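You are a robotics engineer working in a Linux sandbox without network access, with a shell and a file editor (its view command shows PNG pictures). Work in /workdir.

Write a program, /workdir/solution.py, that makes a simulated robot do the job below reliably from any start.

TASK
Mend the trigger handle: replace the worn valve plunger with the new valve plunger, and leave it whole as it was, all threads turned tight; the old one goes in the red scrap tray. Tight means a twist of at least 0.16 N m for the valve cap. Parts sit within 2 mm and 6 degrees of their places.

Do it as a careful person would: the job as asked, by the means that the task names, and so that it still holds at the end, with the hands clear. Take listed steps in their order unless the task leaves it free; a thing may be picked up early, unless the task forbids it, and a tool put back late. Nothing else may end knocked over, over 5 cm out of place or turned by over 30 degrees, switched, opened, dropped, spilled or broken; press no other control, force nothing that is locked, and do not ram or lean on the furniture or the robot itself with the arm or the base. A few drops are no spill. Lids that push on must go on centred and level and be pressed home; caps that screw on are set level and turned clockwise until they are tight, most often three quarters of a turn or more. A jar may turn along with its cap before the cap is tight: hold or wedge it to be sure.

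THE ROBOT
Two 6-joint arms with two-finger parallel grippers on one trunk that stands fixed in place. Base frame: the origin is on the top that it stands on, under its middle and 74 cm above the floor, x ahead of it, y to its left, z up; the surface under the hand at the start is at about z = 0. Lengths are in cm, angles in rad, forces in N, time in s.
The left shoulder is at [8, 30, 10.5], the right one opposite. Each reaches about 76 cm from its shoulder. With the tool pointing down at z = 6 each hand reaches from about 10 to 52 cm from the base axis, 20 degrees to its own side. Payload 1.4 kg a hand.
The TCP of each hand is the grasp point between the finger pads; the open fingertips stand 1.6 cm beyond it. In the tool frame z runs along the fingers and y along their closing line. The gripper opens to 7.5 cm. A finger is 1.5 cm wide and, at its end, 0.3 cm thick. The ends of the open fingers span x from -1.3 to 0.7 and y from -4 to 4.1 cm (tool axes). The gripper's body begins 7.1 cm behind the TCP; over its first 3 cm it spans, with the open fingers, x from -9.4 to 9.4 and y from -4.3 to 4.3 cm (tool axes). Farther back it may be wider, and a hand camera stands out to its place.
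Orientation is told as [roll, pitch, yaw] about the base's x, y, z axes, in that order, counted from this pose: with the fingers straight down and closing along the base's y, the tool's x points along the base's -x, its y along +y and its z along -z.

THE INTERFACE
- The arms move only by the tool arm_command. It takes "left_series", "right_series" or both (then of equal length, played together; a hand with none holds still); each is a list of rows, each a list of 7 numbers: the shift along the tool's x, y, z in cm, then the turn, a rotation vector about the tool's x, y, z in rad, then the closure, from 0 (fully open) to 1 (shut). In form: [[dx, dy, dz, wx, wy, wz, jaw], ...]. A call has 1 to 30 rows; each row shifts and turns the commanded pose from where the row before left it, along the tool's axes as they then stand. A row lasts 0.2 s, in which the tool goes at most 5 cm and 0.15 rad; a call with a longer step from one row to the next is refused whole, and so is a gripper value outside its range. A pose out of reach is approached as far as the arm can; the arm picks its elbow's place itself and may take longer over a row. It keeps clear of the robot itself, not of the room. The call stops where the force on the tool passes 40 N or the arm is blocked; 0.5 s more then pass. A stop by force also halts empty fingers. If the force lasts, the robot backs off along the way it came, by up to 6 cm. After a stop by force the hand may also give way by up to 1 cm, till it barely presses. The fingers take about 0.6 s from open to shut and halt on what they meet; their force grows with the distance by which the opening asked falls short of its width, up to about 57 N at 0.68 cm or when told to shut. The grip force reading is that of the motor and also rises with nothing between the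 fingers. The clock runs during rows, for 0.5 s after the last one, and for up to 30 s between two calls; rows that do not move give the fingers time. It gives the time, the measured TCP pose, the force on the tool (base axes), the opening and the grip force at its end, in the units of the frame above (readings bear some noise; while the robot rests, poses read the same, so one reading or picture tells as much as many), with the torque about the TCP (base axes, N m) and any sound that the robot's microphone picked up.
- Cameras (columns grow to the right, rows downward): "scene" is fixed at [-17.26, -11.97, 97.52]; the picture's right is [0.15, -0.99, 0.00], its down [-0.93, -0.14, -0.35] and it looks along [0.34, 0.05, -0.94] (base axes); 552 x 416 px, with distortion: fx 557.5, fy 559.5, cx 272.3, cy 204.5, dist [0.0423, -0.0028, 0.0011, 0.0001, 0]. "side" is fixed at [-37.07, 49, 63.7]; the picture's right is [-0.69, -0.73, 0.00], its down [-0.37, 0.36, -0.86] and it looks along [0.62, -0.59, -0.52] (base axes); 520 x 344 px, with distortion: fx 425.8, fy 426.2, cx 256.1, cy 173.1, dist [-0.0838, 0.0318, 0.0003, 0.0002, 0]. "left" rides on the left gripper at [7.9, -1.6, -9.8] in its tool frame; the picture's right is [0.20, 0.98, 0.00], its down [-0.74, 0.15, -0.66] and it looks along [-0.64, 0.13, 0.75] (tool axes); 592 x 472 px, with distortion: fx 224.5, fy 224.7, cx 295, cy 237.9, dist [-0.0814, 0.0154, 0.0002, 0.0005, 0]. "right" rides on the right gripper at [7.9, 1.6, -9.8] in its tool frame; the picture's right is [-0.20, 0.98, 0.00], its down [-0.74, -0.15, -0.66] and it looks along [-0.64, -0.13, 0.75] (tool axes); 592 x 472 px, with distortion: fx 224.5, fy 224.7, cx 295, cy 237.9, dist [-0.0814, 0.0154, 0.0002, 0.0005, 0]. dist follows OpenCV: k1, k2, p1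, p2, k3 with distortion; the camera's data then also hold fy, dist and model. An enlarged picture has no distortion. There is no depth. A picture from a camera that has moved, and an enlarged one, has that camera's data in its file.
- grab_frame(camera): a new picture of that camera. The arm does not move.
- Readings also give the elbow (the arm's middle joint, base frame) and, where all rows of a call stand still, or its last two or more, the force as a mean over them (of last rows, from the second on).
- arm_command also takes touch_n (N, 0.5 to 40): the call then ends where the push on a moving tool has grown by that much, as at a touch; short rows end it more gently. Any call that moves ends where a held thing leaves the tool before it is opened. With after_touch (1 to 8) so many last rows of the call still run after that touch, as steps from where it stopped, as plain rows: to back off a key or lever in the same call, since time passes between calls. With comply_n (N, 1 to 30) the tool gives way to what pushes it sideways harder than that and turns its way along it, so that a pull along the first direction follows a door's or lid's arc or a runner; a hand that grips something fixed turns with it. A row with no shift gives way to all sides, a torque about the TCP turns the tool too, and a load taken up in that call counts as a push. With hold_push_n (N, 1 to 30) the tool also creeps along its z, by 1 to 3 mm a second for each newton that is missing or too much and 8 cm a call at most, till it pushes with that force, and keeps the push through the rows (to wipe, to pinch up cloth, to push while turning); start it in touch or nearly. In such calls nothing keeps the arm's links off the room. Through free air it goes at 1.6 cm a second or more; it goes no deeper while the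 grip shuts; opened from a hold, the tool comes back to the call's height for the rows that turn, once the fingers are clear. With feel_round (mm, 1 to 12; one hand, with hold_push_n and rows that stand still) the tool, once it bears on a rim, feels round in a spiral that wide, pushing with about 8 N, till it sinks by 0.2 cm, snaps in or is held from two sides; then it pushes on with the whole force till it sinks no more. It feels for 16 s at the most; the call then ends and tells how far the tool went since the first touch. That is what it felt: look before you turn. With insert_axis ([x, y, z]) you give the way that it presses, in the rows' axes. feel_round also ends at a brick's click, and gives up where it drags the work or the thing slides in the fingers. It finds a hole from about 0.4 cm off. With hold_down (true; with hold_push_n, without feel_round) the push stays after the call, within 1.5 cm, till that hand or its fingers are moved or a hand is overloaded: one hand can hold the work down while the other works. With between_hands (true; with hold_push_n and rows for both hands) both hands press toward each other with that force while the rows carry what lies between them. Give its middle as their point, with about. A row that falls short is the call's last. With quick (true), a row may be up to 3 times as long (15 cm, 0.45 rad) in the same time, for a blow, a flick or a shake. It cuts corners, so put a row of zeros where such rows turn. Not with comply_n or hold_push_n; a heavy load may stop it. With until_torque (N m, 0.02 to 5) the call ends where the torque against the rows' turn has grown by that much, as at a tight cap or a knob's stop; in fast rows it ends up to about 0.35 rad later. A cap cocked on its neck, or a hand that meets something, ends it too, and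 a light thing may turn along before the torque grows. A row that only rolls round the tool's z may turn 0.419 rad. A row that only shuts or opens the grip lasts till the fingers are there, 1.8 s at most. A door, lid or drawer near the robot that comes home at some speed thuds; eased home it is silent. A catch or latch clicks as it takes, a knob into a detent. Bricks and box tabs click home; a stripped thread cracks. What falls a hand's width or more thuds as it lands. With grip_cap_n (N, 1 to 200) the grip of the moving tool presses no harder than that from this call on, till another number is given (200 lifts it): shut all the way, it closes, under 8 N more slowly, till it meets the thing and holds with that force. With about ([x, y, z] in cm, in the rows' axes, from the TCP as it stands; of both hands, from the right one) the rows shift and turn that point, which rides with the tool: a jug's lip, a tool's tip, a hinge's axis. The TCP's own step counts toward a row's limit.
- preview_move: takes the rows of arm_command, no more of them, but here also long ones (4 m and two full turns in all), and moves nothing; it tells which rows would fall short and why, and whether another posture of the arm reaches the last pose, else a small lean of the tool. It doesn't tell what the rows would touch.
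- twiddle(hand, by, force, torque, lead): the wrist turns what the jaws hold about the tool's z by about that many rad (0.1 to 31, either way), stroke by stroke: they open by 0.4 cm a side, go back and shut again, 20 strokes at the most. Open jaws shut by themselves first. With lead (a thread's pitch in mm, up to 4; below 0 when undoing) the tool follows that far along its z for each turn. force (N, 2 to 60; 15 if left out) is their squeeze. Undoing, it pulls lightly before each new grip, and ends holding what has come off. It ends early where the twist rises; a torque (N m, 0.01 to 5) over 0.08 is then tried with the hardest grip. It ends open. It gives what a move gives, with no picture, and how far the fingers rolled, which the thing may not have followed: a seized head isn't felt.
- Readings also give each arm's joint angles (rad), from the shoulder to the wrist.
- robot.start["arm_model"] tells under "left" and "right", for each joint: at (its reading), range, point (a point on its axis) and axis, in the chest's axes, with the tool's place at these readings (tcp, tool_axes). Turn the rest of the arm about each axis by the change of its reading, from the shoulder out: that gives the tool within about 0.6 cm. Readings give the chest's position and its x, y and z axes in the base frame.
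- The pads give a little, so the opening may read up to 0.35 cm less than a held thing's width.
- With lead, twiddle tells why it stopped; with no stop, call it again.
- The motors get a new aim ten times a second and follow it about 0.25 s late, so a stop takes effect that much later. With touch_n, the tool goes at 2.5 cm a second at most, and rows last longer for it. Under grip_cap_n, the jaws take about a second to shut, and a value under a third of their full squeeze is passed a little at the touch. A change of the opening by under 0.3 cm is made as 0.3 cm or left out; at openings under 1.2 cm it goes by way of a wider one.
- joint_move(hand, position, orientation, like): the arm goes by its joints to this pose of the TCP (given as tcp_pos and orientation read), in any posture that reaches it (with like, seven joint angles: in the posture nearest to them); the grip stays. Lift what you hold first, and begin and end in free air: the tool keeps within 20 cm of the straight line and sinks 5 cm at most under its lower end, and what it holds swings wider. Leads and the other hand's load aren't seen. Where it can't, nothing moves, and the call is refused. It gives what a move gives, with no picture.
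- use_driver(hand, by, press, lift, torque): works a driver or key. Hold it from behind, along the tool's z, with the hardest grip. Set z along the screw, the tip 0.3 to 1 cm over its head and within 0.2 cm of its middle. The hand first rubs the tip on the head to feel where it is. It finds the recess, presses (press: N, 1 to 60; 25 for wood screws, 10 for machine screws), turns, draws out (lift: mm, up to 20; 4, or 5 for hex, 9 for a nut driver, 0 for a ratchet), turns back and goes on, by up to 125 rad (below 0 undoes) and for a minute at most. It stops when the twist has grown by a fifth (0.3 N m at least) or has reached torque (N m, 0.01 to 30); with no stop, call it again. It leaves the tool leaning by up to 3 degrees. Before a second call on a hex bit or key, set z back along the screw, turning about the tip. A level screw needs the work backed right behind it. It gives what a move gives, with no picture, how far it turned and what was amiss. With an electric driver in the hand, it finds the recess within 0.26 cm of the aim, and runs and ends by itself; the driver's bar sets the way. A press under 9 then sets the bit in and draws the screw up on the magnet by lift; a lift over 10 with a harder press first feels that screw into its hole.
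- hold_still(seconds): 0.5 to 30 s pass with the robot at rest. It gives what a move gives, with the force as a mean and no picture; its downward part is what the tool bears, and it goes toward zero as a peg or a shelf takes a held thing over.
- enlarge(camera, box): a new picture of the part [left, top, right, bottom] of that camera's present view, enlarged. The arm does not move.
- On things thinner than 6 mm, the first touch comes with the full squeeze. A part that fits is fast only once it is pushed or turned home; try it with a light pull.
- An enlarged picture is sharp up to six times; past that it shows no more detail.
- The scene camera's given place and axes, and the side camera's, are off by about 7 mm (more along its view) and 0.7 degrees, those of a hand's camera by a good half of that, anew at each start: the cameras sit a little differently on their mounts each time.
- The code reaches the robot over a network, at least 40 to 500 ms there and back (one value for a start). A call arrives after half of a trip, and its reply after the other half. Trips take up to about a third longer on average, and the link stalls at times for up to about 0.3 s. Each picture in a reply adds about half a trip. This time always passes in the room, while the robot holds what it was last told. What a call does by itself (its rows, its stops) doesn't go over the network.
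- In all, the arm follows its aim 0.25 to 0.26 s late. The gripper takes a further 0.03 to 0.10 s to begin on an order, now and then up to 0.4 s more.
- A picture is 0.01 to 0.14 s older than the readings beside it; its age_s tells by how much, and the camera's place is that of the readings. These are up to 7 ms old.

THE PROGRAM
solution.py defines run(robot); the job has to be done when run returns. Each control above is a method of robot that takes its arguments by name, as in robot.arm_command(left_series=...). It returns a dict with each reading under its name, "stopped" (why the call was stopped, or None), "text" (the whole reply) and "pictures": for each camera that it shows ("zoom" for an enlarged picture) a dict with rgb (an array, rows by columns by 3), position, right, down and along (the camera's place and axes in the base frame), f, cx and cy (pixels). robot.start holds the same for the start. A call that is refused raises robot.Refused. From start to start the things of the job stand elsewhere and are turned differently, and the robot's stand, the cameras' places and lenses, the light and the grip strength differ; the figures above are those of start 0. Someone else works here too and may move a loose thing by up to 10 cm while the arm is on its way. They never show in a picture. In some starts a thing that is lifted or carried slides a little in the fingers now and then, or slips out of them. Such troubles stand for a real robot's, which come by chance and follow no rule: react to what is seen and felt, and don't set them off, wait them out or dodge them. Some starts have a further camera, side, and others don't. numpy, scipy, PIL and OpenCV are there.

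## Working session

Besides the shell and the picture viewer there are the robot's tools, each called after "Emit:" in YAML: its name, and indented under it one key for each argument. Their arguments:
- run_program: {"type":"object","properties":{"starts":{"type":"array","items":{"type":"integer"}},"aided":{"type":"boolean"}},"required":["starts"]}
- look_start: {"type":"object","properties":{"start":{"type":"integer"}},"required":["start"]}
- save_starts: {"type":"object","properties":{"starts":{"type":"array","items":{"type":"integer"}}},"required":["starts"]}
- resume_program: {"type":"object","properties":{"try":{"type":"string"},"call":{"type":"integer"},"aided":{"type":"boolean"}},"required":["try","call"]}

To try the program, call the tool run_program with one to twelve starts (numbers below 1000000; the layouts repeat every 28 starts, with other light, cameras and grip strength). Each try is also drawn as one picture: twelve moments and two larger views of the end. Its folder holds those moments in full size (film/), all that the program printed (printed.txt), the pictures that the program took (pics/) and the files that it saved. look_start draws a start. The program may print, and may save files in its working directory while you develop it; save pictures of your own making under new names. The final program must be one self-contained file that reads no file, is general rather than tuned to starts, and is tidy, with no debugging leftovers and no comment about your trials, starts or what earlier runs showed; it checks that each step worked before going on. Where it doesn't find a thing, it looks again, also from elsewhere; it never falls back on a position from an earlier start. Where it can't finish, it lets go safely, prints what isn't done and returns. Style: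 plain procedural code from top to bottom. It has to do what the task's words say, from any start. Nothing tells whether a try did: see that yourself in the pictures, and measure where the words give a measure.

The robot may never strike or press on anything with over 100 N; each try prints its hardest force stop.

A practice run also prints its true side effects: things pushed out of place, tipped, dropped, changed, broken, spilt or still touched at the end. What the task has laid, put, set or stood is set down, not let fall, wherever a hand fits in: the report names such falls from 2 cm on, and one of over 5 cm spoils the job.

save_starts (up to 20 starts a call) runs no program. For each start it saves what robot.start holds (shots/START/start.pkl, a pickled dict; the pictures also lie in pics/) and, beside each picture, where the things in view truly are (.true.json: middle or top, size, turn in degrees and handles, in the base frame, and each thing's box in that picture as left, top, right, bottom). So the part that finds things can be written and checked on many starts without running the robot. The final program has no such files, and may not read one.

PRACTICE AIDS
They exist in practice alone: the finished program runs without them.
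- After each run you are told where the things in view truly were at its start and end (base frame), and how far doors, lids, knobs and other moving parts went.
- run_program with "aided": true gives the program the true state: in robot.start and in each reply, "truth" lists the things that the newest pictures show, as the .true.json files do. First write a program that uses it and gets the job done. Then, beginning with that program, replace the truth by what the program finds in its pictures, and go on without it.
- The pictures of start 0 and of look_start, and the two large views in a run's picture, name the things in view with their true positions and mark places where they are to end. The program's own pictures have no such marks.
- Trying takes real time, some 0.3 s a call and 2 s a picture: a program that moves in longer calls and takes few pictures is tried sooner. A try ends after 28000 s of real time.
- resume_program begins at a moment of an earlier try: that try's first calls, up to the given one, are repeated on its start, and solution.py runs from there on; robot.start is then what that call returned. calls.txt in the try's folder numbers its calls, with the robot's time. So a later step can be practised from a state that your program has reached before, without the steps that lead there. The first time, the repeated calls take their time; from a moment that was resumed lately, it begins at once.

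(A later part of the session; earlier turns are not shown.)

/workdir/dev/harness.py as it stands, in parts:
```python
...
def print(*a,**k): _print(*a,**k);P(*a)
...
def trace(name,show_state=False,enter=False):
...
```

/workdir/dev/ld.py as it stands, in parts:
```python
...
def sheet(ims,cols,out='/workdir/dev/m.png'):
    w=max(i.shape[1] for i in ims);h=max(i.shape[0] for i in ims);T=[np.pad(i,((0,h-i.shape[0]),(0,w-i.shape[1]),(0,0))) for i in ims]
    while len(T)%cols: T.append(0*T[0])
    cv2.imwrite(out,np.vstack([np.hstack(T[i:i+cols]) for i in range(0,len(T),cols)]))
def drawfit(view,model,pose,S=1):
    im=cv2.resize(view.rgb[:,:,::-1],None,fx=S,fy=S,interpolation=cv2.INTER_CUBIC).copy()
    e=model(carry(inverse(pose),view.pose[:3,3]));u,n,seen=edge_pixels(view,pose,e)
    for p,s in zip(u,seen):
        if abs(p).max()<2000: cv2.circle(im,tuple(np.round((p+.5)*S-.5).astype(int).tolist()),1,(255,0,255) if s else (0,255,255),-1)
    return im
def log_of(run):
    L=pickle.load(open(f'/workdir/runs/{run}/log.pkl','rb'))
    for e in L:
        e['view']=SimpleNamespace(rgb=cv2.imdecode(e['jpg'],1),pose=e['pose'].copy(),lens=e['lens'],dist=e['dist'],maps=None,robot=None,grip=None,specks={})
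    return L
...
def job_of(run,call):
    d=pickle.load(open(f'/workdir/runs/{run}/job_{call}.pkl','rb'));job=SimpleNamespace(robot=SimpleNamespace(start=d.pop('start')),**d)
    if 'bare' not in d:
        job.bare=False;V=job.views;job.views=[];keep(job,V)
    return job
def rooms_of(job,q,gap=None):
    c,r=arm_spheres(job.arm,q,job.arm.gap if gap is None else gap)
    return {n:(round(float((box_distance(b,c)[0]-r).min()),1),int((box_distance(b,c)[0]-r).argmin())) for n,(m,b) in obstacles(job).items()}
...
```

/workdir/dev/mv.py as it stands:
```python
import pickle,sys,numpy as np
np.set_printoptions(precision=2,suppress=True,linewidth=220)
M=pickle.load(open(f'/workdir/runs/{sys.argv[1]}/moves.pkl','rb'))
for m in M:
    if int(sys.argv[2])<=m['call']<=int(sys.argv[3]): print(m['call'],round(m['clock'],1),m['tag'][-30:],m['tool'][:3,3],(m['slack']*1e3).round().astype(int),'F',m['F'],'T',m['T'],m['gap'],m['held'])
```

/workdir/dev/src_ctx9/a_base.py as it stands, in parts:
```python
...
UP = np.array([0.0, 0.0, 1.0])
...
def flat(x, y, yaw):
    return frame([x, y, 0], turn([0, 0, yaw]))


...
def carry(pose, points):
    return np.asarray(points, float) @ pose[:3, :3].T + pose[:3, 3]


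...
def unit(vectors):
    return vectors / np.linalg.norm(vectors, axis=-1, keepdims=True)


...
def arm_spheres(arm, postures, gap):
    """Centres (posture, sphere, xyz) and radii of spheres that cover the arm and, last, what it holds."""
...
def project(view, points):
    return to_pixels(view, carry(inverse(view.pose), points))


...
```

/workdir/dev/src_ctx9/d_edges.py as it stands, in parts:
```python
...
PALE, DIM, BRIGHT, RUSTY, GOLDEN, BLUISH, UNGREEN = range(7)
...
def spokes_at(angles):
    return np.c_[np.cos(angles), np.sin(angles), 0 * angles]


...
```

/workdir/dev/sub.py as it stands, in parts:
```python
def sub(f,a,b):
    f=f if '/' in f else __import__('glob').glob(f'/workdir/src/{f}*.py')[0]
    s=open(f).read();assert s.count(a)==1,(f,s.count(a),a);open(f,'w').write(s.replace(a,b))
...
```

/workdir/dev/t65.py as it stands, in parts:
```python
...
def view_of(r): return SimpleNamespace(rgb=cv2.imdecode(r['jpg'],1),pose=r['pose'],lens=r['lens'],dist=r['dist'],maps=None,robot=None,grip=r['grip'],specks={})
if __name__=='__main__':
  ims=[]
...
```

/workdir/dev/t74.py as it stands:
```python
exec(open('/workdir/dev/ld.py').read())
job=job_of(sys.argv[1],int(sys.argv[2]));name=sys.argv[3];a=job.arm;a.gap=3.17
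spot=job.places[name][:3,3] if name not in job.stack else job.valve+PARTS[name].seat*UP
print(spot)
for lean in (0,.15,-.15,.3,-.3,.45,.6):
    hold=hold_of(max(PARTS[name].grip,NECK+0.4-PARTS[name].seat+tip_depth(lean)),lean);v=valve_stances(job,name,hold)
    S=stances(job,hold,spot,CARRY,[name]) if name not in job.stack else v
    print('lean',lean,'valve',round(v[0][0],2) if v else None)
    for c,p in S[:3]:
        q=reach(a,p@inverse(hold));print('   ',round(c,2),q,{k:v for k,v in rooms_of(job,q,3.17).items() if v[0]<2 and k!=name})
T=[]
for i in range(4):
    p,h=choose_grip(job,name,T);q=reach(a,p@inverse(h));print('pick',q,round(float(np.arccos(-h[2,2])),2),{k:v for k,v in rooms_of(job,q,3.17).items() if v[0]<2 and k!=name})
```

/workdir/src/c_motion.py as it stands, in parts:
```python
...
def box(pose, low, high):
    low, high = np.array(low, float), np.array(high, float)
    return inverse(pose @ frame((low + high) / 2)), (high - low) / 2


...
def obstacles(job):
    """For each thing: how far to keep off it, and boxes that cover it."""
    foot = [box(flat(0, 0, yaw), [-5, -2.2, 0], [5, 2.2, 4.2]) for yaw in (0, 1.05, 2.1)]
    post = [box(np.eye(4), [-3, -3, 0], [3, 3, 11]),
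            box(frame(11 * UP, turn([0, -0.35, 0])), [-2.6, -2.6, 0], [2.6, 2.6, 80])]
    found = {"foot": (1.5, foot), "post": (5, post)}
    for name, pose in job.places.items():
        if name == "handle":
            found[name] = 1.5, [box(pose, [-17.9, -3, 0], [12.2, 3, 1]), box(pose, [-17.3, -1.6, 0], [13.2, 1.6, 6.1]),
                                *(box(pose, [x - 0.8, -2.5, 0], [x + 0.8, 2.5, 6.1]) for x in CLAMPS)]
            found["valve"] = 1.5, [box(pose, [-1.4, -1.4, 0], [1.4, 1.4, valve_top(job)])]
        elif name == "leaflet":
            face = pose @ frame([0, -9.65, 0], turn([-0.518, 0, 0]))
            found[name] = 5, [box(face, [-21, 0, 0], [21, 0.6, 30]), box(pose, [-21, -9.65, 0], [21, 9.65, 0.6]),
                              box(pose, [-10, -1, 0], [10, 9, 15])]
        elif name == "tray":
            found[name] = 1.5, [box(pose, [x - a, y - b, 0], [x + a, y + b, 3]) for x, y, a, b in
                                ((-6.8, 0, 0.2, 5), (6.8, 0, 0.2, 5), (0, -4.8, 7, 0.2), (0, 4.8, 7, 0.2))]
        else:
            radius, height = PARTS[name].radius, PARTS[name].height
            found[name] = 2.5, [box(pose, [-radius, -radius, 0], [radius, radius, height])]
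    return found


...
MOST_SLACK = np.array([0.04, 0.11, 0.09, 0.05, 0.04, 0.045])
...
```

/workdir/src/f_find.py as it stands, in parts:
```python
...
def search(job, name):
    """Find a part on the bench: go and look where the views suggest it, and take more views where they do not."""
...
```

```bash
cd /workdir && python dev/mv.py 033_start1125 136 146 | cut -c1-150; ls runs/033_start1125 | grep job; ls dev/*.py | tr '\n' ' '; cat dev/none.py; cat > dev/t75.py <<'E'
exec(open('/workdir/dev/ld.py').read())
for run,c0 in (('033_start1125',136),('033_start873',None),('033_start1181',None)):
    import re
    c0=int(re.search(r'c(\d+)\] *> take_from_bench new',open(f'runs/{run}/trace.txt').read()).group(1))
    job=job_of(run,c0);M=pickle.load(open(f'runs/{run}/moves.pkl','rb'));last=None
    for m in M:
        if m['call']>c0 and m['tag'] in('take_from_bench','take_from_bench/close_on') and m['tool'][2,3]<8 and m['tool'][0,3]<9:
            print(run[4:],m['call'],m['q'],m['tool'][:3,3],'BLOCK' if (abs(m['slack'])>MOST_SLACK).any() else '',{k:v for k,v in rooms_of(job,m['q'],3.17).items() if v[0]<2 and k in('post','foot')},(m['tool']@job.arm.camera)[:3,3])
E
python dev/t75.py
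```

```text
137 306.3 take_from_bench [ 9.1  50.18  9.97] [  4 -11 -19  12  -3  11] F [-1.1 -0.7 -4.2] T [ 0.08 -0.05 -0.06] 3.15 None
138 313.8 take_from_bench/travel [ 5.89  3.42 10.03] [ -4  23 -31  13 -10  11] F [-0.7  5.8 -2.9] T [-0.03 -0.1  -0.09] 3.15 None
140 317.2 take_from_bench [6.16 3.44 6.7 ] [ -4  12  37 -42   5  -5] F [-1.5 -0.5  2.6] T [0.1  0.01 0.1 ] 3.15 None
142 319.4 take_from_bench [6.18 3.45 6.67] [  -3   25   84 -103   12   19] F [-0.3 -0.1  3.4] T [ 0.11 -0.02  0.09] 3.15 None
143 320.6 take_from_bench [6.15 3.46 6.69] [  -4   26   84 -103   12   18] F [0.1 0.6 0. ] T [ 0.03 -0.06  0.01] 3.15 None
144 321.8 take_from_bench/settle [6.18 3.43 6.55] [ -5  28  77 -93   0   1] F [ 0.2 -2.5  1.9] T [0.1  0.   0.02] 3.15 None
145 322.9 take_from_bench/settle [6.17 3.42 6.56] [ -6  28  77 -93   0   1] F [-0.2 -0.9 -0.2] T [ 0.05 -0.01 -0.01] 3.15 None
146 324.1 take_from_bench/settle [6.2  3.38 6.54] [ -5  27  77 -92   0   1] F [-0.2 -1.2  2.2] T [ 0.08  0.01 -0.01] 3.15 None
job_112.pkl
job_121.pkl
job_136.pkl
job_155.pkl
job_176.pkl
job_18.pkl
job_195.pkl
job_20.pkl
job_208.pkl
job_234.pkl
job_249.pkl
job_271.pkl
job_282.pkl
job_303.pkl
job_78.pkl
job_90.pkl
job_99.pkl
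dev/ba.py dev/ba2.py dev/e1.py dev/e2.py dev/e3.py dev/e4.py dev/ev.py dev/fx.py dev/harness.py dev/lay.py dev/ld.py dev/lib0.py dev/mont.py dev/mv.py dev/none.py dev/ov.py dev/r.py dev/sheet.py dev/show.py dev/sub.py dev/sum.py dev/t1.py dev/t10.py dev/t11.py dev/t12.py dev/t13.py dev/t14.py dev/t15.py dev/t16.py dev/t17.py dev/t18.py dev/t19.py dev/t2.py dev/t20.py dev/t21.py dev/t22.py dev/t23.py dev/t24.py dev/t25.py dev/t26.py dev/t27.py dev/t28.py dev/t29.py dev/t3.py dev/t30.py dev/t31.py dev/t32.py dev/t4.py dev/t40.py dev/t41.py dev/t42.py dev/t43.py dev/t44.py dev/t45.py dev/t46.py dev/t47.py dev/t48.py dev/t5.py dev/t50.py dev/t51.py dev/t52.py dev/t53.py dev/t54.py dev/t55.py dev/t56.py dev/t57.py dev/t58.py dev/t59.py dev/t6.py dev/t60.py dev/t61.py dev/t62.py dev/t63.py dev/t64.py dev/t65.py dev/t66.py dev/t67.py dev/t68.py dev/t69.py dev/t7.py dev/t70.py dev/t71.py dev/t72.py dev/t73.py dev/t74.py dev/t8.py dev/t9.py dev/x1.py dev/x2.py dev/x3.py dev/x4.py dev/x5.py dev/x6.py 
start1125 140 [1.4  0.07 1.98 1.11 1.53 1.11] [6.16 3.44 6.7 ]  {'foot': (0.9, 32), 'post': (0.3, 22)} [-1.96  4.67 16.84]
start1125 142 [1.4  0.07 1.98 1.11 1.53 1.11] [6.18 3.45 6.67] BLOCK {'foot': (0.9, 32), 'post': (0.3, 22)} [-1.94  4.68 16.81]
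start1125 143 [1.4  0.07 1.98 1.11 1.53 1.11] [6.15 3.46 6.69] BLOCK {'foot': (0.9, 32), 'post': (0.3, 22)} [-1.97  4.69 16.83]
start1125 161 [1.3  0.29 1.81 1.27 1.33 0.8 ] [6.47 3.41 6.83]  {'foot': (1.0, 34), 'post': (0.6, 22)} [ 1.52  4.47 18.85]
start1125 163 [1.3  0.29 1.81 1.27 1.33 0.8 ] [6.44 3.33 6.73] BLOCK {'foot': (1.0, 34), 'post': (0.6, 22)} [ 1.49  4.45 18.75]
start1125 164 [1.3  0.29 1.81 1.27 1.33 0.8 ] [6.44 3.33 6.75] BLOCK {'foot': (1.0, 34), 'post': (0.6, 22)} [ 1.47  4.46 18.76]
start1125 181 [1.39 0.06 1.98 1.09 1.53 1.13] [6.25 3.04 6.67]  {'foot': (0.9, 32), 'post': (-0.1, 22)} [-1.89  4.31 16.79]
start1125 182 [1.39 0.06 1.98 1.09 1.53 1.13] [6.24 3.04 6.66] BLOCK {'foot': (0.9, 32), 'post': (-0.1, 22)} [-1.9   4.31 16.78]
start1125 183 [1.39 0.06 1.98 1.09 1.53 1.13] [6.24 3.06 6.68] BLOCK {'foot': (0.9, 32), 'post': (-0.1, 22)} [-1.89  4.35 16.8 ]
start1125 201 [ 1.3  -0.    2.08  1.11  0.94 -1.58] [6.82 3.25 6.44]  {'foot': (1.4, 35), 'post': (0.7, 65)} [18.61  7.36 10.22]
start1125 203 [ 1.3   0.    2.1   1.08  0.94 -1.58] [6.77 3.35 5.79]  {'foot': (0.9, 35), 'post': (0.5, 65)} [18.57  7.44  9.56]
start1125 206 [ 1.31  0.02  2.11  1.08  0.94 -1.58] [6.58 3.45 5.17]  {'foot': (0.5, 35), 'post': (0.1, 65)} [18.42  7.41  8.96]
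start873 132 [1.4  0.06 1.98 1.11 1.53 1.12] [6.21 3.72 6.72]  {'foot': (0.9, 32), 'post': (0.5, 22)} [-1.73  5.34 16.62]
start873 134 [1.4  0.06 1.98 1.1  1.53 1.12] [6.21 3.7  6.69] BLOCK {'foot': (0.9, 32), 'post': (0.5, 22)} [-1.74  5.33 16.59]
start873 135 [1.4  0.06 1.98 1.11 1.53 1.12] [6.19 3.71 6.72] BLOCK {'foot': (0.9, 32), 'post': (0.5, 22)} [-1.76  5.34 16.61]
start873 153 [1.35 0.18 1.88 1.18 1.43 0.87] [6.5  3.49 6.69]  {'foot': (0.9, 32), 'post': (1.1, 22)} [ 0.29  5.89 17.63]
start873 155 [1.35 0.19 1.88 1.18 1.43 0.87] [6.49 3.51 6.64] BLOCK {'foot': (0.9, 32), 'post': (1.1, 22)} [ 0.31  5.86 17.6 ]
start873 156 [1.35 0.19 1.88 1.18 1.43 0.87] [6.53 3.53 6.67] BLOCK {'foot': (0.9, 32), 'post': (1.1, 22)} [ 0.33  5.88 17.62]
start873 173 [1.4  0.07 1.98 1.09 1.54 1.13] [6.38 3.24 6.63]  {'foot': (0.9, 32), 'post': (0.1, 22)} [-1.63  4.87 16.48]
start873 174 [1.4  0.07 1.98 1.09 1.53 1.13] [6.39 3.2  6.62] BLOCK {'foot': (0.9, 32), 'post': (0.0, 22)} [-1.62  4.83 16.47]
start873 175 [1.4  0.07 1.98 1.09 1.53 1.13] [6.34 3.21 6.66] BLOCK {'foot': (0.9, 32), 'post': (0.1, 22)} [-1.65  4.83 16.53]
start873 193 [ 1.31 -0.08  2.16  0.99  0.94 -1.36] [6.68 3.72 6.23]  {'foot': (1.4, 35), 'post': (1.1, 64)} [17.62  9.3   9.8 ]
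start873 195 [ 1.3  -0.06  2.19  0.94  0.94 -1.34] [6.91 3.7  5.13]  {'foot': (1.3, 35), 'post': (0.9, 64)} [17.75  9.44  8.8 ]
start873 202 [ 1.3  -0.07  2.19  0.95  0.94 -1.35] [6.85 3.78 5.23]  {'foot': (1.1, 35), 'post': (1.0, 64)} [17.71  9.49  8.88]
start1181 151 [1.39 0.07 1.97 1.1  1.53 1.11] [6.4  3.26 6.8 ]  {'foot': (1.1, 32), 'post': (0.1, 22)} [-1.6   4.33 16.63]
start1181 153 [1.39 0.07 1.97 1.1  1.53 1.11] [6.41 3.25 6.78] BLOCK {'foot': (1.1, 32), 'post': (0.1, 22)} [-1.59  4.33 16.62]
start1181 154 [1.39 0.07 1.97 1.1  1.53 1.11] [6.4  3.25 6.81] BLOCK {'foot': (1.1, 32), 'post': (0.1, 22)} [-1.6   4.32 16.64]
start1181 172 [1.3  0.29 1.8  1.28 1.34 0.79] [6.64 3.31 6.9 ]  {'foot': (1.1, 34), 'post': (0.7, 22)} [ 1.69  4.28 18.58]
start1181 174 [1.29 0.29 1.81 1.26 1.33 0.79] [6.72 3.3  6.55] BLOCK {'foot': (0.9, 32), 'post': (0.7, 22)} [ 1.78  4.32 18.22]
start1181 175 [1.29 0.29 1.81 1.26 1.33 0.79] [6.69 3.28 6.58] BLOCK {'foot': (0.9, 32), 'post': (0.7, 22)} [ 1.75  4.31 18.25]
start1181 192 [1.19 0.12 2.03 1.1  1.26 1.3 ] [6.93 3.03 6.31]  {'foot': (1.4, 32), 'post': (0.2, 22)} [ 2.36  1.   18.  ]
start1181 193 [1.2  0.12 2.07 1.05 1.26 1.3 ] [6.84 3.23 5.06]  {'foot': (1.0, 32), 'post': (-0.3, 22)} [ 2.26  1.21 16.76]
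start1181 194 [1.2  0.13 2.07 1.05 1.26 1.31] [6.83 3.2  4.96]  {'foot': (1.0, 32), 'post': (-0.3, 22)} [ 2.28  1.14 16.66]
```

```bash
cd /workdir && cat > dev/t75.py <<'E'
exec(open('/workdir/dev/ld.py').read())
import re
for run in ('033_start1125','033_start873','033_start1181','032_start873'):
    c0=int(re.search(r'c(\d+)\] *> take_from_bench new',open(f'runs/{run}/trace.txt').read()).group(1))
    job=job_of(run,c0);M=pickle.load(open(f'runs/{run}/moves.pkl','rb'));last=None;a=job.arm
    for m in M:
        if m['call']>c0 and m['tag'] in('take_from_bench','take_from_bench/settle') and m['tool'][2,3]<7.5 and m['tool'][0,3]<9:
            bl=(abs(m['slack'])>MOST_SLACK).any()
            b=SimpleNamespace(**{**vars(a),'true':a.read});c,r=arm_spheres(b,m['q'],m['gap']);c=c[0]
            g=np.c_[np.hypot(c[:,0],c[:,1])-5,c[:,2]-4.2];d=np.linalg.norm(np.maximum(g,0),axis=1)+np.minimum(g.max(1),0)-r;i=d.argmin()
            key=(bl,round(d[i],1))
            if key!=last: print(run[4:],m['call'],m['q'][4:],'BLOCK' if bl else '     ',f'{d[i]:.2f} s{i} rho {g[i,0]+5:.2f} z {c[i,2]:.2f}')
            last=key
E
python dev/t75.py
```

```text
start1125 140 [1.53 1.11]       1.37 s32 rho 5.50 z 5.84
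start1125 142 [1.53 1.11] BLOCK 1.35 s32 rho 5.52 z 5.81
start1125 144 [1.53 1.11] BLOCK 1.24 s32 rho 5.51 z 5.70
start1125 161 [1.33 0.8 ]       1.45 s34 rho 5.60 z 5.89
start1125 163 [1.33 0.8 ] BLOCK 1.39 s34 rho 5.68 z 5.80
start1125 165 [1.33 0.8 ] BLOCK 1.17 s34 rho 5.65 z 5.57
start1125 168 [1.33 0.8 ] BLOCK 1.15 s34 rho 5.66 z 5.54
start1125 181 [1.53 1.13]       1.39 s32 rho 5.50 z 5.86
start1125 182 [1.53 1.13] BLOCK 1.37 s32 rho 5.49 z 5.85
start1125 184 [1.53 1.13] BLOCK 1.21 s32 rho 5.51 z 5.67
start1125 201 [ 0.94 -1.58]       1.87 s35 rho 6.30 z 5.99
start1125 203 [ 0.94 -1.58]       1.36 s35 rho 6.26 z 5.35
start1125 204 [ 0.93 -1.58]       1.34 s35 rho 6.24 z 5.34
start1125 205 [ 0.94 -1.58]       0.92 s35 rho 6.12 z 4.80
start873 132 [1.53 1.12]       1.47 s32 rho 5.53 z 5.94
start873 134 [1.53 1.12] BLOCK 1.44 s32 rho 5.52 z 5.91
start873 135 [1.53 1.12] BLOCK 1.47 s32 rho 5.51 z 5.94
start873 136 [1.53 1.12] BLOCK 1.32 s32 rho 5.49 z 5.79
start873 138 [1.53 1.12] BLOCK 1.20 s32 rho 5.51 z 5.66
start873 153 [1.43 0.87]       1.43 s34 rho 5.64 z 5.85
start873 155 [1.43 0.87] BLOCK 1.38 s34 rho 5.64 z 5.80
start873 157 [1.43 0.87] BLOCK 1.27 s32 rho 5.22 z 5.80
start873 159 [1.43 0.87] BLOCK 1.25 s32 rho 5.23 z 5.78
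start873 160 [1.43 0.87] BLOCK 1.27 s32 rho 5.27 z 5.79
start873 161 [1.43 0.87] BLOCK 1.25 s32 rho 5.22 z 5.78
start873 162 [1.43 0.87] BLOCK 1.27 s32 rho 5.26 z 5.79
start873 163 [1.43 0.87] BLOCK 1.24 s32 rho 5.22 z 5.77
start873 164 [1.43 0.87] BLOCK 1.26 s32 rho 5.26 z 5.78
start873 165 [1.43 0.87] BLOCK 1.24 s32 rho 5.22 z 5.77
start873 166 [1.43 0.87] BLOCK 1.26 s32 rho 5.26 z 5.78
start873 167 [1.43 0.87] BLOCK 1.23 s32 rho 5.22 z 5.76
start873 173 [1.54 1.13]       1.37 s32 rho 5.43 z 5.86
start873 174 [1.53 1.13] BLOCK 1.36 s32 rho 5.43 z 5.85
start873 176 [1.53 1.13] BLOCK 1.21 s32 rho 5.36 z 5.72
start873 193 [ 0.94 -1.36]       1.83 s35 rho 6.44 z 5.83
start873 195 [ 0.94 -1.34]       1.53 s35 rho 6.80 z 4.71
start873 198 [ 0.94 -1.36]       1.67 s35 rho 6.93 z 4.77
start873 199 [ 0.94 -1.35]       1.59 s35 rho 6.77 z 4.98
start873 200 [ 0.94 -1.35]       1.48 s35 rho 6.74 z 4.75
start873 201 [ 0.94 -1.35]       1.40 s35 rho 6.64 z 4.80
start1181 151 [1.53 1.11]       1.52 s32 rho 5.52 z 5.99
start1181 153 [1.53 1.11] BLOCK 1.50 s32 rho 5.53 z 5.97
start1181 155 [1.53 1.12] BLOCK 1.24 s32 rho 5.53 z 5.69
start1181 172 [1.34 0.79]       1.53 s34 rho 5.56 z 5.99
start1181 174 [1.33 0.79] BLOCK 1.29 s34 rho 5.77 z 5.65
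start1181 178 [1.33 0.79] BLOCK 1.22 s34 rho 5.69 z 5.61
start1181 179 [1.33 0.79] BLOCK 1.25 s34 rho 5.69 z 5.64
start1181 180 [1.33 0.79] BLOCK 1.15 s34 rho 5.67 z 5.54
start1181 182 [1.33 0.79] BLOCK 1.13 s34 rho 5.65 z 5.52
start1181 192 [1.26 1.3 ]       1.69 s32 rho 6.48 z 5.60
start1181 193 [1.26 1.3 ]       1.05 s32 rho 6.39 z 4.36
start873 136 [1.28 1.12]       1.33 s32 rho 5.84 z 5.64
start873 138 [1.28 1.12] BLOCK 1.22 s32 rho 5.85 z 5.51
start873 144 [1.28 1.12] BLOCK 1.14 s32 rho 5.84 z 5.42
start873 145 [1.28 1.12] BLOCK 1.15 s32 rho 5.82 z 5.45
start873 146 [1.28 1.12] BLOCK 1.12 s32 rho 5.81 z 5.43
start873 152 [1.28 1.12]       1.93 s32 rho 5.96 z 6.27
start873 212 [1.27 1.13]       1.39 s32 rho 5.75 z 5.76
start873 214 [1.27 1.13] BLOCK 1.38 s32 rho 5.75 z 5.75
start873 216 [1.27 1.13] BLOCK 1.28 s32 rho 5.73 z 5.65
start873 218 [1.27 1.13] BLOCK 1.22 s32 rho 5.73 z 5.58
start873 227 [1.27 1.13] BLOCK 1.13 s32 rho 5.77 z 5.46
start873 228 [1.27 1.13]       2.01 s32 rho 5.94 z 6.36
start873 274 [1.27 1.14]       1.31 s32 rho 5.84 z 5.62
start873 275 [1.27 1.14] BLOCK 1.17 s32 rho 5.84 z 5.46
start873 277 [1.27 1.13] BLOCK 1.04 s32 rho 5.82 z 5.32
start873 281 [1.27 1.12]       0.54 s32 rho 5.88 z 3.56
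start873 282 [1.27 1.12]       0.63 s32 rho 5.97 z 4.29
```

```bash
cd /workdir && python - <<'E'
exec(open('dev/sub.py').read())
sub('c',"[-2.6, -2.6, 0], [2.6, 2.6, 80]","[-2.2, -2.2, 0], [2.2, 2.2, 80]")
sub('c',"foot = [box(flat(0, 0, yaw), [-5, -2.2, 0], [5, 2.2, 4.2]) for yaw in (0, 1.05, 2.1)]","foot = [box(flat(0, 0, yaw), [-5.7, -1.5, 0], [5.7, 1.5, 5.3]) for yaw in np.arange(6) * np.pi / 6]")
E
python dev/t74.py 033_start873 $(grep -o "c[0-9]*\] *> take_from_bench new" runs/033_start873/trace.txt | grep -o "[0-9]*" | head -1) "new plunger"; sed -n '/^def fit_part/,/^def fit_fallen/p' src/d_edges.py;  sed -n '/^def spring_edges/,/^def /p' src/d_edges.py; grep -n "^def " src/d_edges.py
```

```text
[6.2  3.43 0.08]
lean 0 valve 0.28
lean 0.15 valve 0.16
lean -0.15 valve 0.15
lean 0.3 valve 0.11
lean -0.3 valve 0.99
    9.58 [1.21 0.12 2.07 1.05 1.26 1.31] {'foot': (-0.1, 32), 'post': (-0.2, 22), 'handle': (0.2, 65)}
lean 0.45 valve 0.17
    20.55 [ 1.41 -0.06  2.16  0.94  1.09 -1.24] {'foot': (0.3, 39), 'post': (-0.1, 65)}
    23.89 [ 1.42 -0.12  2.21  0.85  1.13 -1.02] {'foot': (0.4, 38), 'post': (-0.4, 64)}
lean 0.6 valve 3.7
    11.02 [ 1.31 -0.06  2.19  0.94  0.94 -1.35] {'foot': (0.4, 35), 'post': (1.3, 65), 'handle': (1.3, 22)}
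    12.15 [ 1.32 -0.15  2.27  0.8   0.97 -1.09] {'foot': (0.5, 34), 'post': (0.5, 64), 'handle': (0.9, 22)}
    12.26 [ 1.31  0.02  2.11  1.08  0.94 -1.59] {'foot': (-0.0, 35), 'post': (0.7, 65), 'handle': (1.9, 22)}
pick [1.21 0.12 2.07 1.05 1.26 1.31] 0.3 {'foot': (-0.1, 32), 'post': (-0.2, 22), 'handle': (0.2, 65)}
pick [1.21 0.12 2.07 1.05 1.26 1.31] 0.3 {'foot': (-0.1, 32), 'post': (-0.2, 22), 'handle': (0.2, 65)}
pick [ 1.31 -0.06  2.19  0.94  0.94 -1.35] 0.6 {'foot': (0.4, 35), 'post': (1.3, 65), 'handle': (1.3, 22)}
pick [1.21 0.12 2.07 1.05 1.26 1.31] 0.3 {'foot': (-0.1, 32), 'post': (-0.2, 22), 'handle': (0.2, 65)}
def fit_part(view, name, guess, spread):
    """A standing part's pose in an enlarged view, near a guess, or None."""
    model, looks, image, fits = partial(standing_edges, name), PARTS[name].looks, smoothed(view, 1.0), []
    spread = np.array([*spread, 0.01 + np.ptp(looks[:2]) / 2])
    for roll in looks:
        rolled = guess @ flat(0, 0, roll)
        for trial in scatter_edges(view, model, rolled, spread, (10, 6, 4, 2.5, 2))[:1 + 4 // len(looks)]:
            fits.append(fit_edges(view, image, model, trial, rolled, spread, (4, 3, 2), 1.3))
    best = max(fits, key=lambda fit: fit.fitting)
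    rolled = guess[:3, :3].T @ best.pose[:3, :3]
    best.pose = best.pose @ flat(0, 0, np.arctan2(rolled[0, 1] - rolled[1, 0], rolled[0, 0] + rolled[1, 1]))
    return best if best.share > PARTS[name].shows and best.fitting > 28 else None


def fit_fallen(view, name, spot):
def spring_edges(eye):
    """The two sides of the spring's square wire, wherever no other coil stands next to them."""
    turns = np.arange(129) / 16
    corners = 0.61 * spokes_at(2 * np.pi * turns) + np.outer(np.interp(turns, [0, 1, 7, 8], [0, 0.2, 2.4, 2.6]), UP)
    places = np.linspace(corners[:-1], corners[1:], 9, axis=1)[:, 1::2].reshape(-1, 3)
    along = np.repeat(unit(np.diff(corners, axis=0)), 4, 0)
    across = unit(np.cross(along, places - eye))
    half = 0.085 * np.maximum(np.abs((across * np.cross(along, UP)).sum(1)), np.abs(across[:, 2]))
    edges = np.vstack([np.c_[places + side * half[:, None] * across, along, side * across, [UNGREEN] * len(half)][::2]
                       for side in (-1, 1)])
    rays = unit(edges[:, :3] + 0.02 * edges[:, 6:9] - eye)
    return edges[(np.square(places - eye).sum(1) - np.square(rays @ (places - eye).T) > half ** 2).all(1)]


def cap_edges(eye):
12:def line_edge(start, end, outward, count, mix):
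19:def spokes_at(angles):
23:def arc_edge(centre, radius, count, mix, middle=0.0, half=np.pi, outward=None):
29:def finger_edges(eye):
41:def handle_edges(eye):
72:def ring_edges(eye, mix):
80:def plunger_edges(eye, ring, metal):
86:def spring_edges(eye):
100:def cap_edges(eye):
114:def outline_edges(eye, drums, ends, mix):
126:def standing_edges(name, eye):
134:def fallen_edges(name, eye):
146:def behind_fingers(view, points):
154:def edge_pixels(view, pose, edges):
169:def sample_mix(image, pixels, edges):
176:def smoothed(view, blur):
183:def find_edges(image, pixels, normals, edges, width, grain):
197:def fit_edges(view, image, model, pose, prior, spread, widths, grain=1.0):
227:def scatter_edges(view, model, guess, spread, blurs):
247:def fit_handle(view, guess, rough):
259:def fit_part(view, name, guess, spread):
273:def fit_fallen(view, name, spot):
```

```bash
cd /workdir && cat > dev/t76.py <<'E'
exec(open('/workdir/dev/ld.py').read())
ims=[]
for run,calls in (('033_start852',(184,196,272)),('033_start1160',(147,)),('033_start1125',(None,))):
    L=log_of(run)
    for e in L:
        if e.get('fits') and e['fits'][0]['name']=='spring' and (e['call'] in calls or calls[0] is None and len(ims)<6):
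            f=e['fits'][0];v=e['view']
            if not f['fit']: continue
            im=drawfit(v,partial(standing_edges,'spring'),f['fit'].pose,2);u=project(v,carry(f['fit'].pose,1.3*UP))*2
            x,y=u.astype(int);im=im[max(y-280,0):y+280,max(x-280,0):x+280].copy();cv2.putText(im,f"{run} c{e['call']}",(4,16),0,.5,(255,255,255),1);ims.append(im)
sheet(ims,3)
E
python dev/t76.py; sed -n 146,246p src/d_edges.py
```

```text
def behind_fingers(view, points):
    """Which points, given in the camera's frame, the fingers of its own hand hide."""
    camera, gap = view.grip
    x, y, z = np.moveaxis(carry(camera, points[:, None] * np.arange(0.6, 1, 0.008)[:, None]), 2, 0)
    rise, beside = 1.7 - z, np.abs(y) - gap / 2
    return ((rise > 0) & (beside > 0) & (beside < 0.4 + 0.2 * rise) & (x < 1) & (x > -0.8 - 0.7 * rise)).any(1)


def edge_pixels(view, pose, edges):
    """Pixels of edge points of a thing at a pose, their outward normals, and whether they can be seen."""
    into = inverse(view.pose) @ pose
    local = carry(into, edges[:, :3])
    pixels = to_pixels(view, local)
    along, outward = (to_pixels(view, carry(into, edges[:, :3] + 0.02 * edges[:, i:i + 3])) - pixels for i in (3, 6))
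    normals = along[:, ::-1] * [-1, 1] / (np.linalg.norm(along, axis=1)[:, None] + 1e-9)
    row, column, seen = pixel_index(view, pixels)
    if view.robot is not None:
        seen &= local[:, 2] < view.robot[row, column]
    if view.grip is not None:
        seen &= ~behind_fingers(view, local)
    return pixels, normals * np.sign((normals * outward).sum(1))[:, None], seen


def sample_mix(image, pixels, edges):
    """Each edge point's colour mix at its pixels (point, sample, xy)."""
    pixels = pixels.astype(np.float32)
    colours = cv2.remap(image, pixels[..., 0], pixels[..., 1], cv2.INTER_LINEAR, borderMode=cv2.BORDER_REPLICATE)
    return (colours * MIXES[edges[:, 9].astype(int), None]).sum(2)


def smoothed(view, blur):
    """The picture blurred, and brought to a common brightness by the bench's green."""
    green = colour_maps(view)[..., GREEN] > 0.5
    gain = np.clip(120 / np.median(view.rgb[..., 1][green]), 0.7, 1.6) if green.mean() > 0.05 else 1
    return cv2.GaussianBlur(view.rgb.astype(np.float32) * np.float32(gain), (0, 0), blur)


def find_edges(image, pixels, normals, edges, width, grain):
    """How far along its normal each edge point's strongest nearby edge lies, and whether it has one."""
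    offsets = np.arange(-width - 1.5, width + 1.6, 0.5) * grain
    across = pixels[:, None] + normals[:, None] * offsets[:, None]
    aside = grain * normals[:, None, ::-1] * [-1, 1]
    profile = sum(sample_mix(image, across + i * aside, edges) for i in (-1, 0, 1)) / 3
    drop, offsets = profile[:, :-4] - profile[:, 4:], offsets[2:-2]
    peaks = (drop[:, 1:-1] >= drop[:, :-2]) & (drop[:, 1:-1] >= drop[:, 2:]) & (drop[:, 1:-1] > 12)
    peak = 1 + (peaks * drop[:, 1:-1] * np.exp(-0.5 * (offsets[1:-1] / grain / width) ** 2)).argmax(1)
    before, top, after = (drop[np.arange(len(peak)), peak + i] for i in (-1, 0, 1))
    fraction = 0.25 * grain * (after - before) / np.maximum(2 * top - before - after, 1e-3)
    return offsets[peak] + np.clip(fraction, -grain, grain), peaks.any(1)


def fit_edges(view, image, model, pose, prior, spread, widths, grain=1.0):
    """Move a thing from a pose till its edges lie on the picture's, held toward a prior pose by the six spreads.

    The result has the pose, its covariance, and how many of the visible edge points fit.
    """
    for width in widths:
        edges = model(carry(inverse(pose), view.pose[:3, 3]))
        pixels, normals, seen = edge_pixels(view, pose, edges)
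        misses, found = find_edges(image, pixels, normals, edges, width, grain)
        targets, found = pixels + normals * misses[:, None], found & seen
        kinds, bleed = np.eye(len(MIXES))[edges[found, 9].astype(int)], np.zeros(len(MIXES))

        def residuals(trial):
            off = ((project(view, carry(trial, edges[found, :3])) - targets[found]) * normals[found]).sum(1)
            return np.r_[off / grain / 0.5 + kinds @ bleed, step_of(inverse(prior) @ trial) / spread]

        # Blur lets one colour bleed into the other, which shifts all edges of a mix alike.
        for _ in range(5):
            now = residuals(pose)
            slopes = np.array([residuals(pose @ nudge(step)) - now for step in 1e-3 * np.eye(6)]).T / 1e-3
            slopes = np.c_[slopes, np.vstack([kinds, np.zeros((6, len(MIXES)))])]
            trust = np.r_[1 / (1 + (now[:-6] / max(0.7, width / 2.5)) ** 2), np.ones(6)]
            weight = slopes.T @ (slopes * trust[:, None]) + np.diag(np.r_[np.zeros(6), np.full(len(MIXES), 4)])
            step = -np.linalg.solve(weight, slopes.T @ (trust * now) + np.r_[np.zeros(6), 4 * bleed])
            pose, bleed = pose @ nudge(step), bleed + step[6:]
    fitting = int((np.abs(residuals(pose)[:-6]) < 1.3).sum())
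    return SimpleNamespace(pose=pose, doubt=np.linalg.inv(weight)[:6, :6], fitting=fitting,
                           share=fitting / max(seen.sum(), 10))


def scatter_edges(view, model, guess, spread, blurs):
    """Poses near a guess whose edges lie on the picture's, found by scattering ever more finely; the best first."""
    edges = model(carry(inverse(guess), view.pose[:3, 3]))
    _, normals, seen = edge_pixels(view, guess, edges)
    keep = np.flatnonzero(seen)[::1 + seen.sum() // 160]
    if len(keep) < 10:
        return [guess]
    edges, normals, middle = edges[keep], normals[keep, None], edges[keep, :3].mean(0)
    random, steps, into = np.random.default_rng(0), np.zeros((40, 6)), inverse(view.pose) @ guess
    for level, blur in enumerate(blurs):
        steps = np.vstack([steps, np.repeat(steps, 50, 0) + random.normal(size=(2000, 6)) * spread * 0.5 ** level])
        turns = Rotation.from_rotvec(steps[:, 3:]).as_matrix()
        points = ((edges[:, :3] - middle) @ turns.transpose(0, 2, 1)).transpose(1, 0, 2) + middle + steps[:, :3]
        pixels, image = to_pixels(view, carry(into, points)), smoothed(view, 0.7 * blur)
        drops = sample_mix(image, pixels - blur * normals, edges) - sample_mix(image, pixels + blur * normals, edges)
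        scores = np.tanh(drops / 60).sum(0) - 0.5 * np.square(steps / (1.5 * spread)).sum(1)
        steps = steps[np.argsort(-scores)[:40]]
    return [guess @ frame(middle) @ nudge(step) @ frame(-middle) for step in steps[[0, 3, 10, 25, 39]]]
```

View /workdir/dev/m.png

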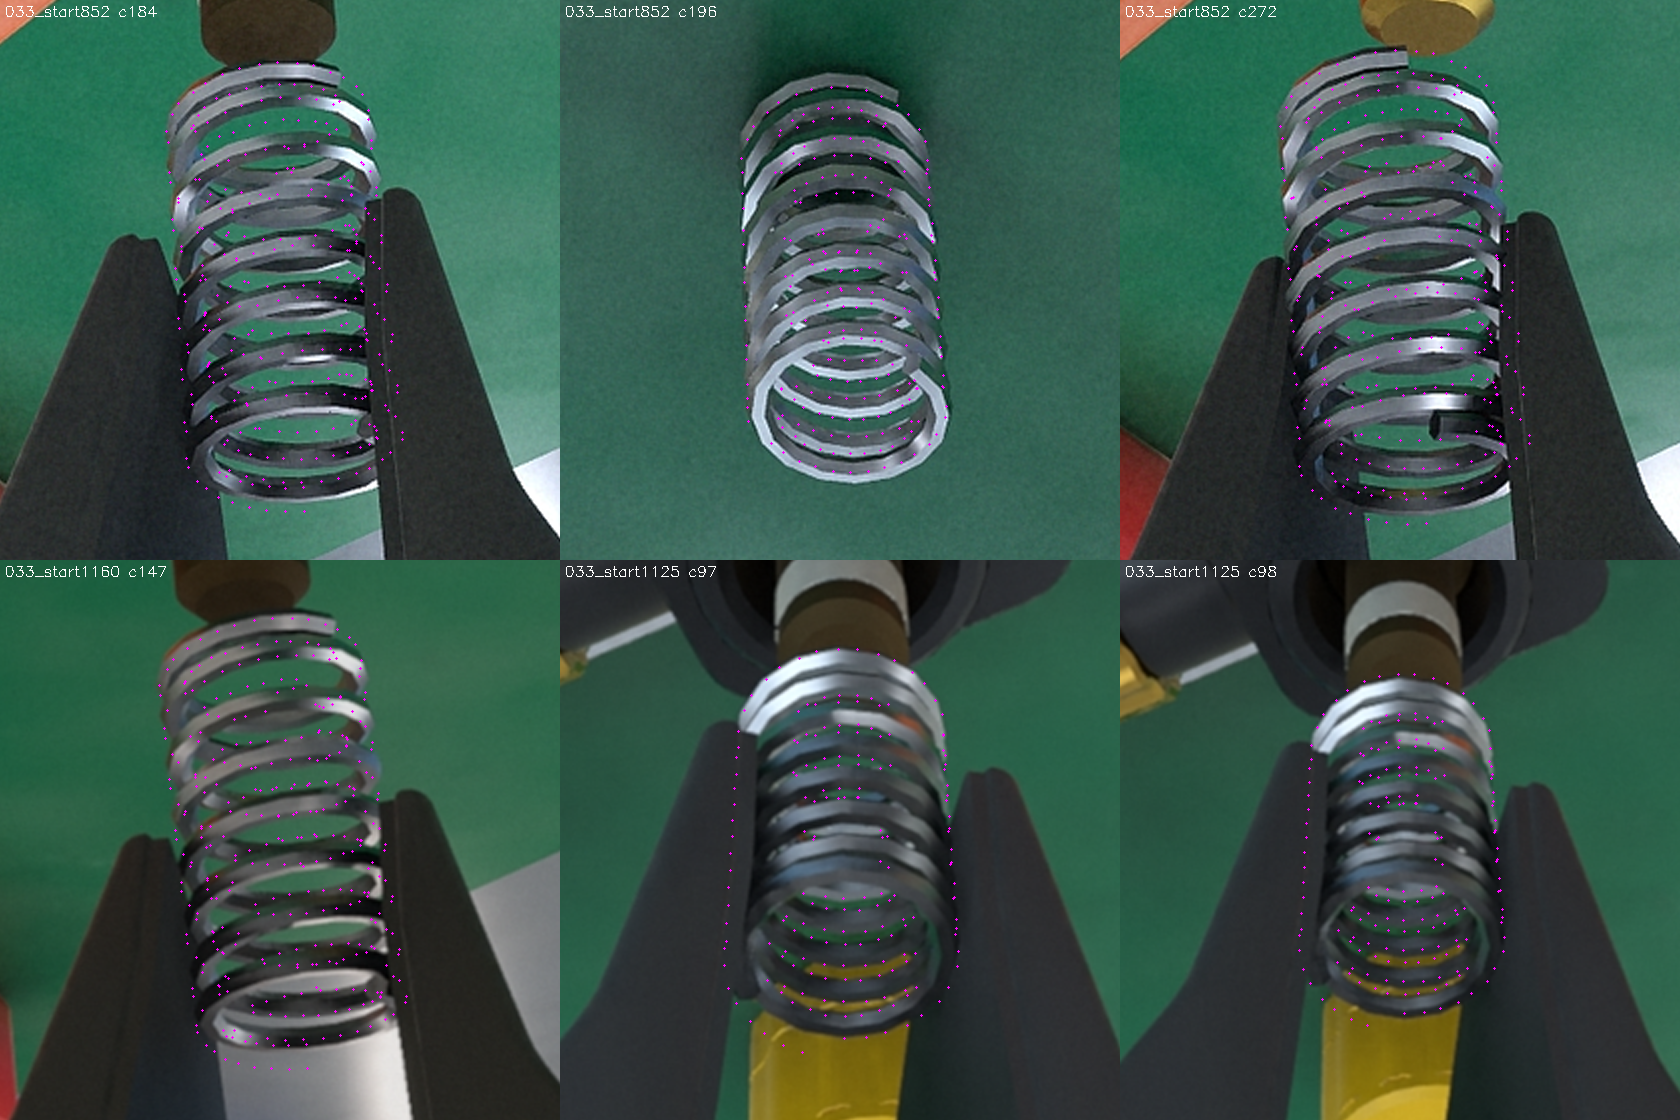

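```bash
cd /workdir && cat > dev/t77.py <<'E'
exec(open('/workdir/dev/ld.py').read())
def spring_model(g,arg=None):
    def model(eye):
        turns=np.arange(129)/16
        corners=g['r']*spokes_at(2*np.pi*turns)+np.outer(np.interp(turns,[0,g['t1'],g['t2'],8],[g['z0'],g['z1'],g['z2'],g['z3']]),UP)
        places=np.linspace(corners[:-1],corners[1:],9,axis=1)[:,1::2].reshape(-1,3)
        along=np.repeat(unit(np.diff(corners,axis=0)),4,0);across=unit(np.cross(along,places-eye))
        half=g['h']*np.maximum(np.abs((across*np.cross(along,UP)).sum(1)),np.abs(across[:,2]))
        edges=np.vstack([np.c_[places+side*half[:,None]*across,along,side*across,[UNGREEN]*len(half)][::2] for side in(-1,1)])
        rays=unit(edges[:,:3]+0.02*edges[:,6:9]-eye)
        return edges[(np.square(places-eye).sum(1)-np.square(rays@(places-eye).T)>half**2).all(1)]
    return model
def entries(spec):
    out=[]
    for run,calls in spec:
        for e in log_of(run):
            if e.get('fits') and e['fits'][0]['name']=='spring' and (calls is None or e['call'] in calls):
                v=e['view'];v.grip=(e['camera'],e['gap']);e['run']=run;out.append(e)
    return out
if __name__=='__main__':
    E=entries((('033_start852',(184,196,272)),('033_start1160',(147,)),('033_start1104',(182,185))))
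    ims=[]
    for e in E:
        v=e['view'];f=e['fits'][0];x,y=(project(v,carry(f['fit'].pose,1.3*UP))*3).astype(int)
        im=cv2.resize(v.rgb[:,:,::-1],None,fx=3,fy=3,interpolation=cv2.INTER_CUBIC);im=im[max(y-420,0):y+420,max(x-250,0):x+250].copy();ims.append(im)
    sheet(ims[:4],4)
E
python dev/t77.py; sed -n '/^def look_closely/,/^def /p' src/*.py
```

```text
def look_closely(job, point, width):
    """An enlarged view from the working hand that is so many cm wide at the point; None if that is out of sight."""
    view = hand_view(job)
    size, middle = np.array(view.rgb.shape[1::-1]), project(view, point)
    if not pixel_index(view, middle)[2]:
        return None
    depth = carry(inverse(view.pose), point)[2]
    half = size / 2 * np.clip(width * view.lens[0, 0] / depth / size[0], 0.17, 0.9)
    middle = np.clip(middle, half, size - half)
    return look(job, box=np.rint(np.r_[middle - half, middle + half]).astype(int).tolist())


def viewpoint(job, roll, lean, height, back):
```

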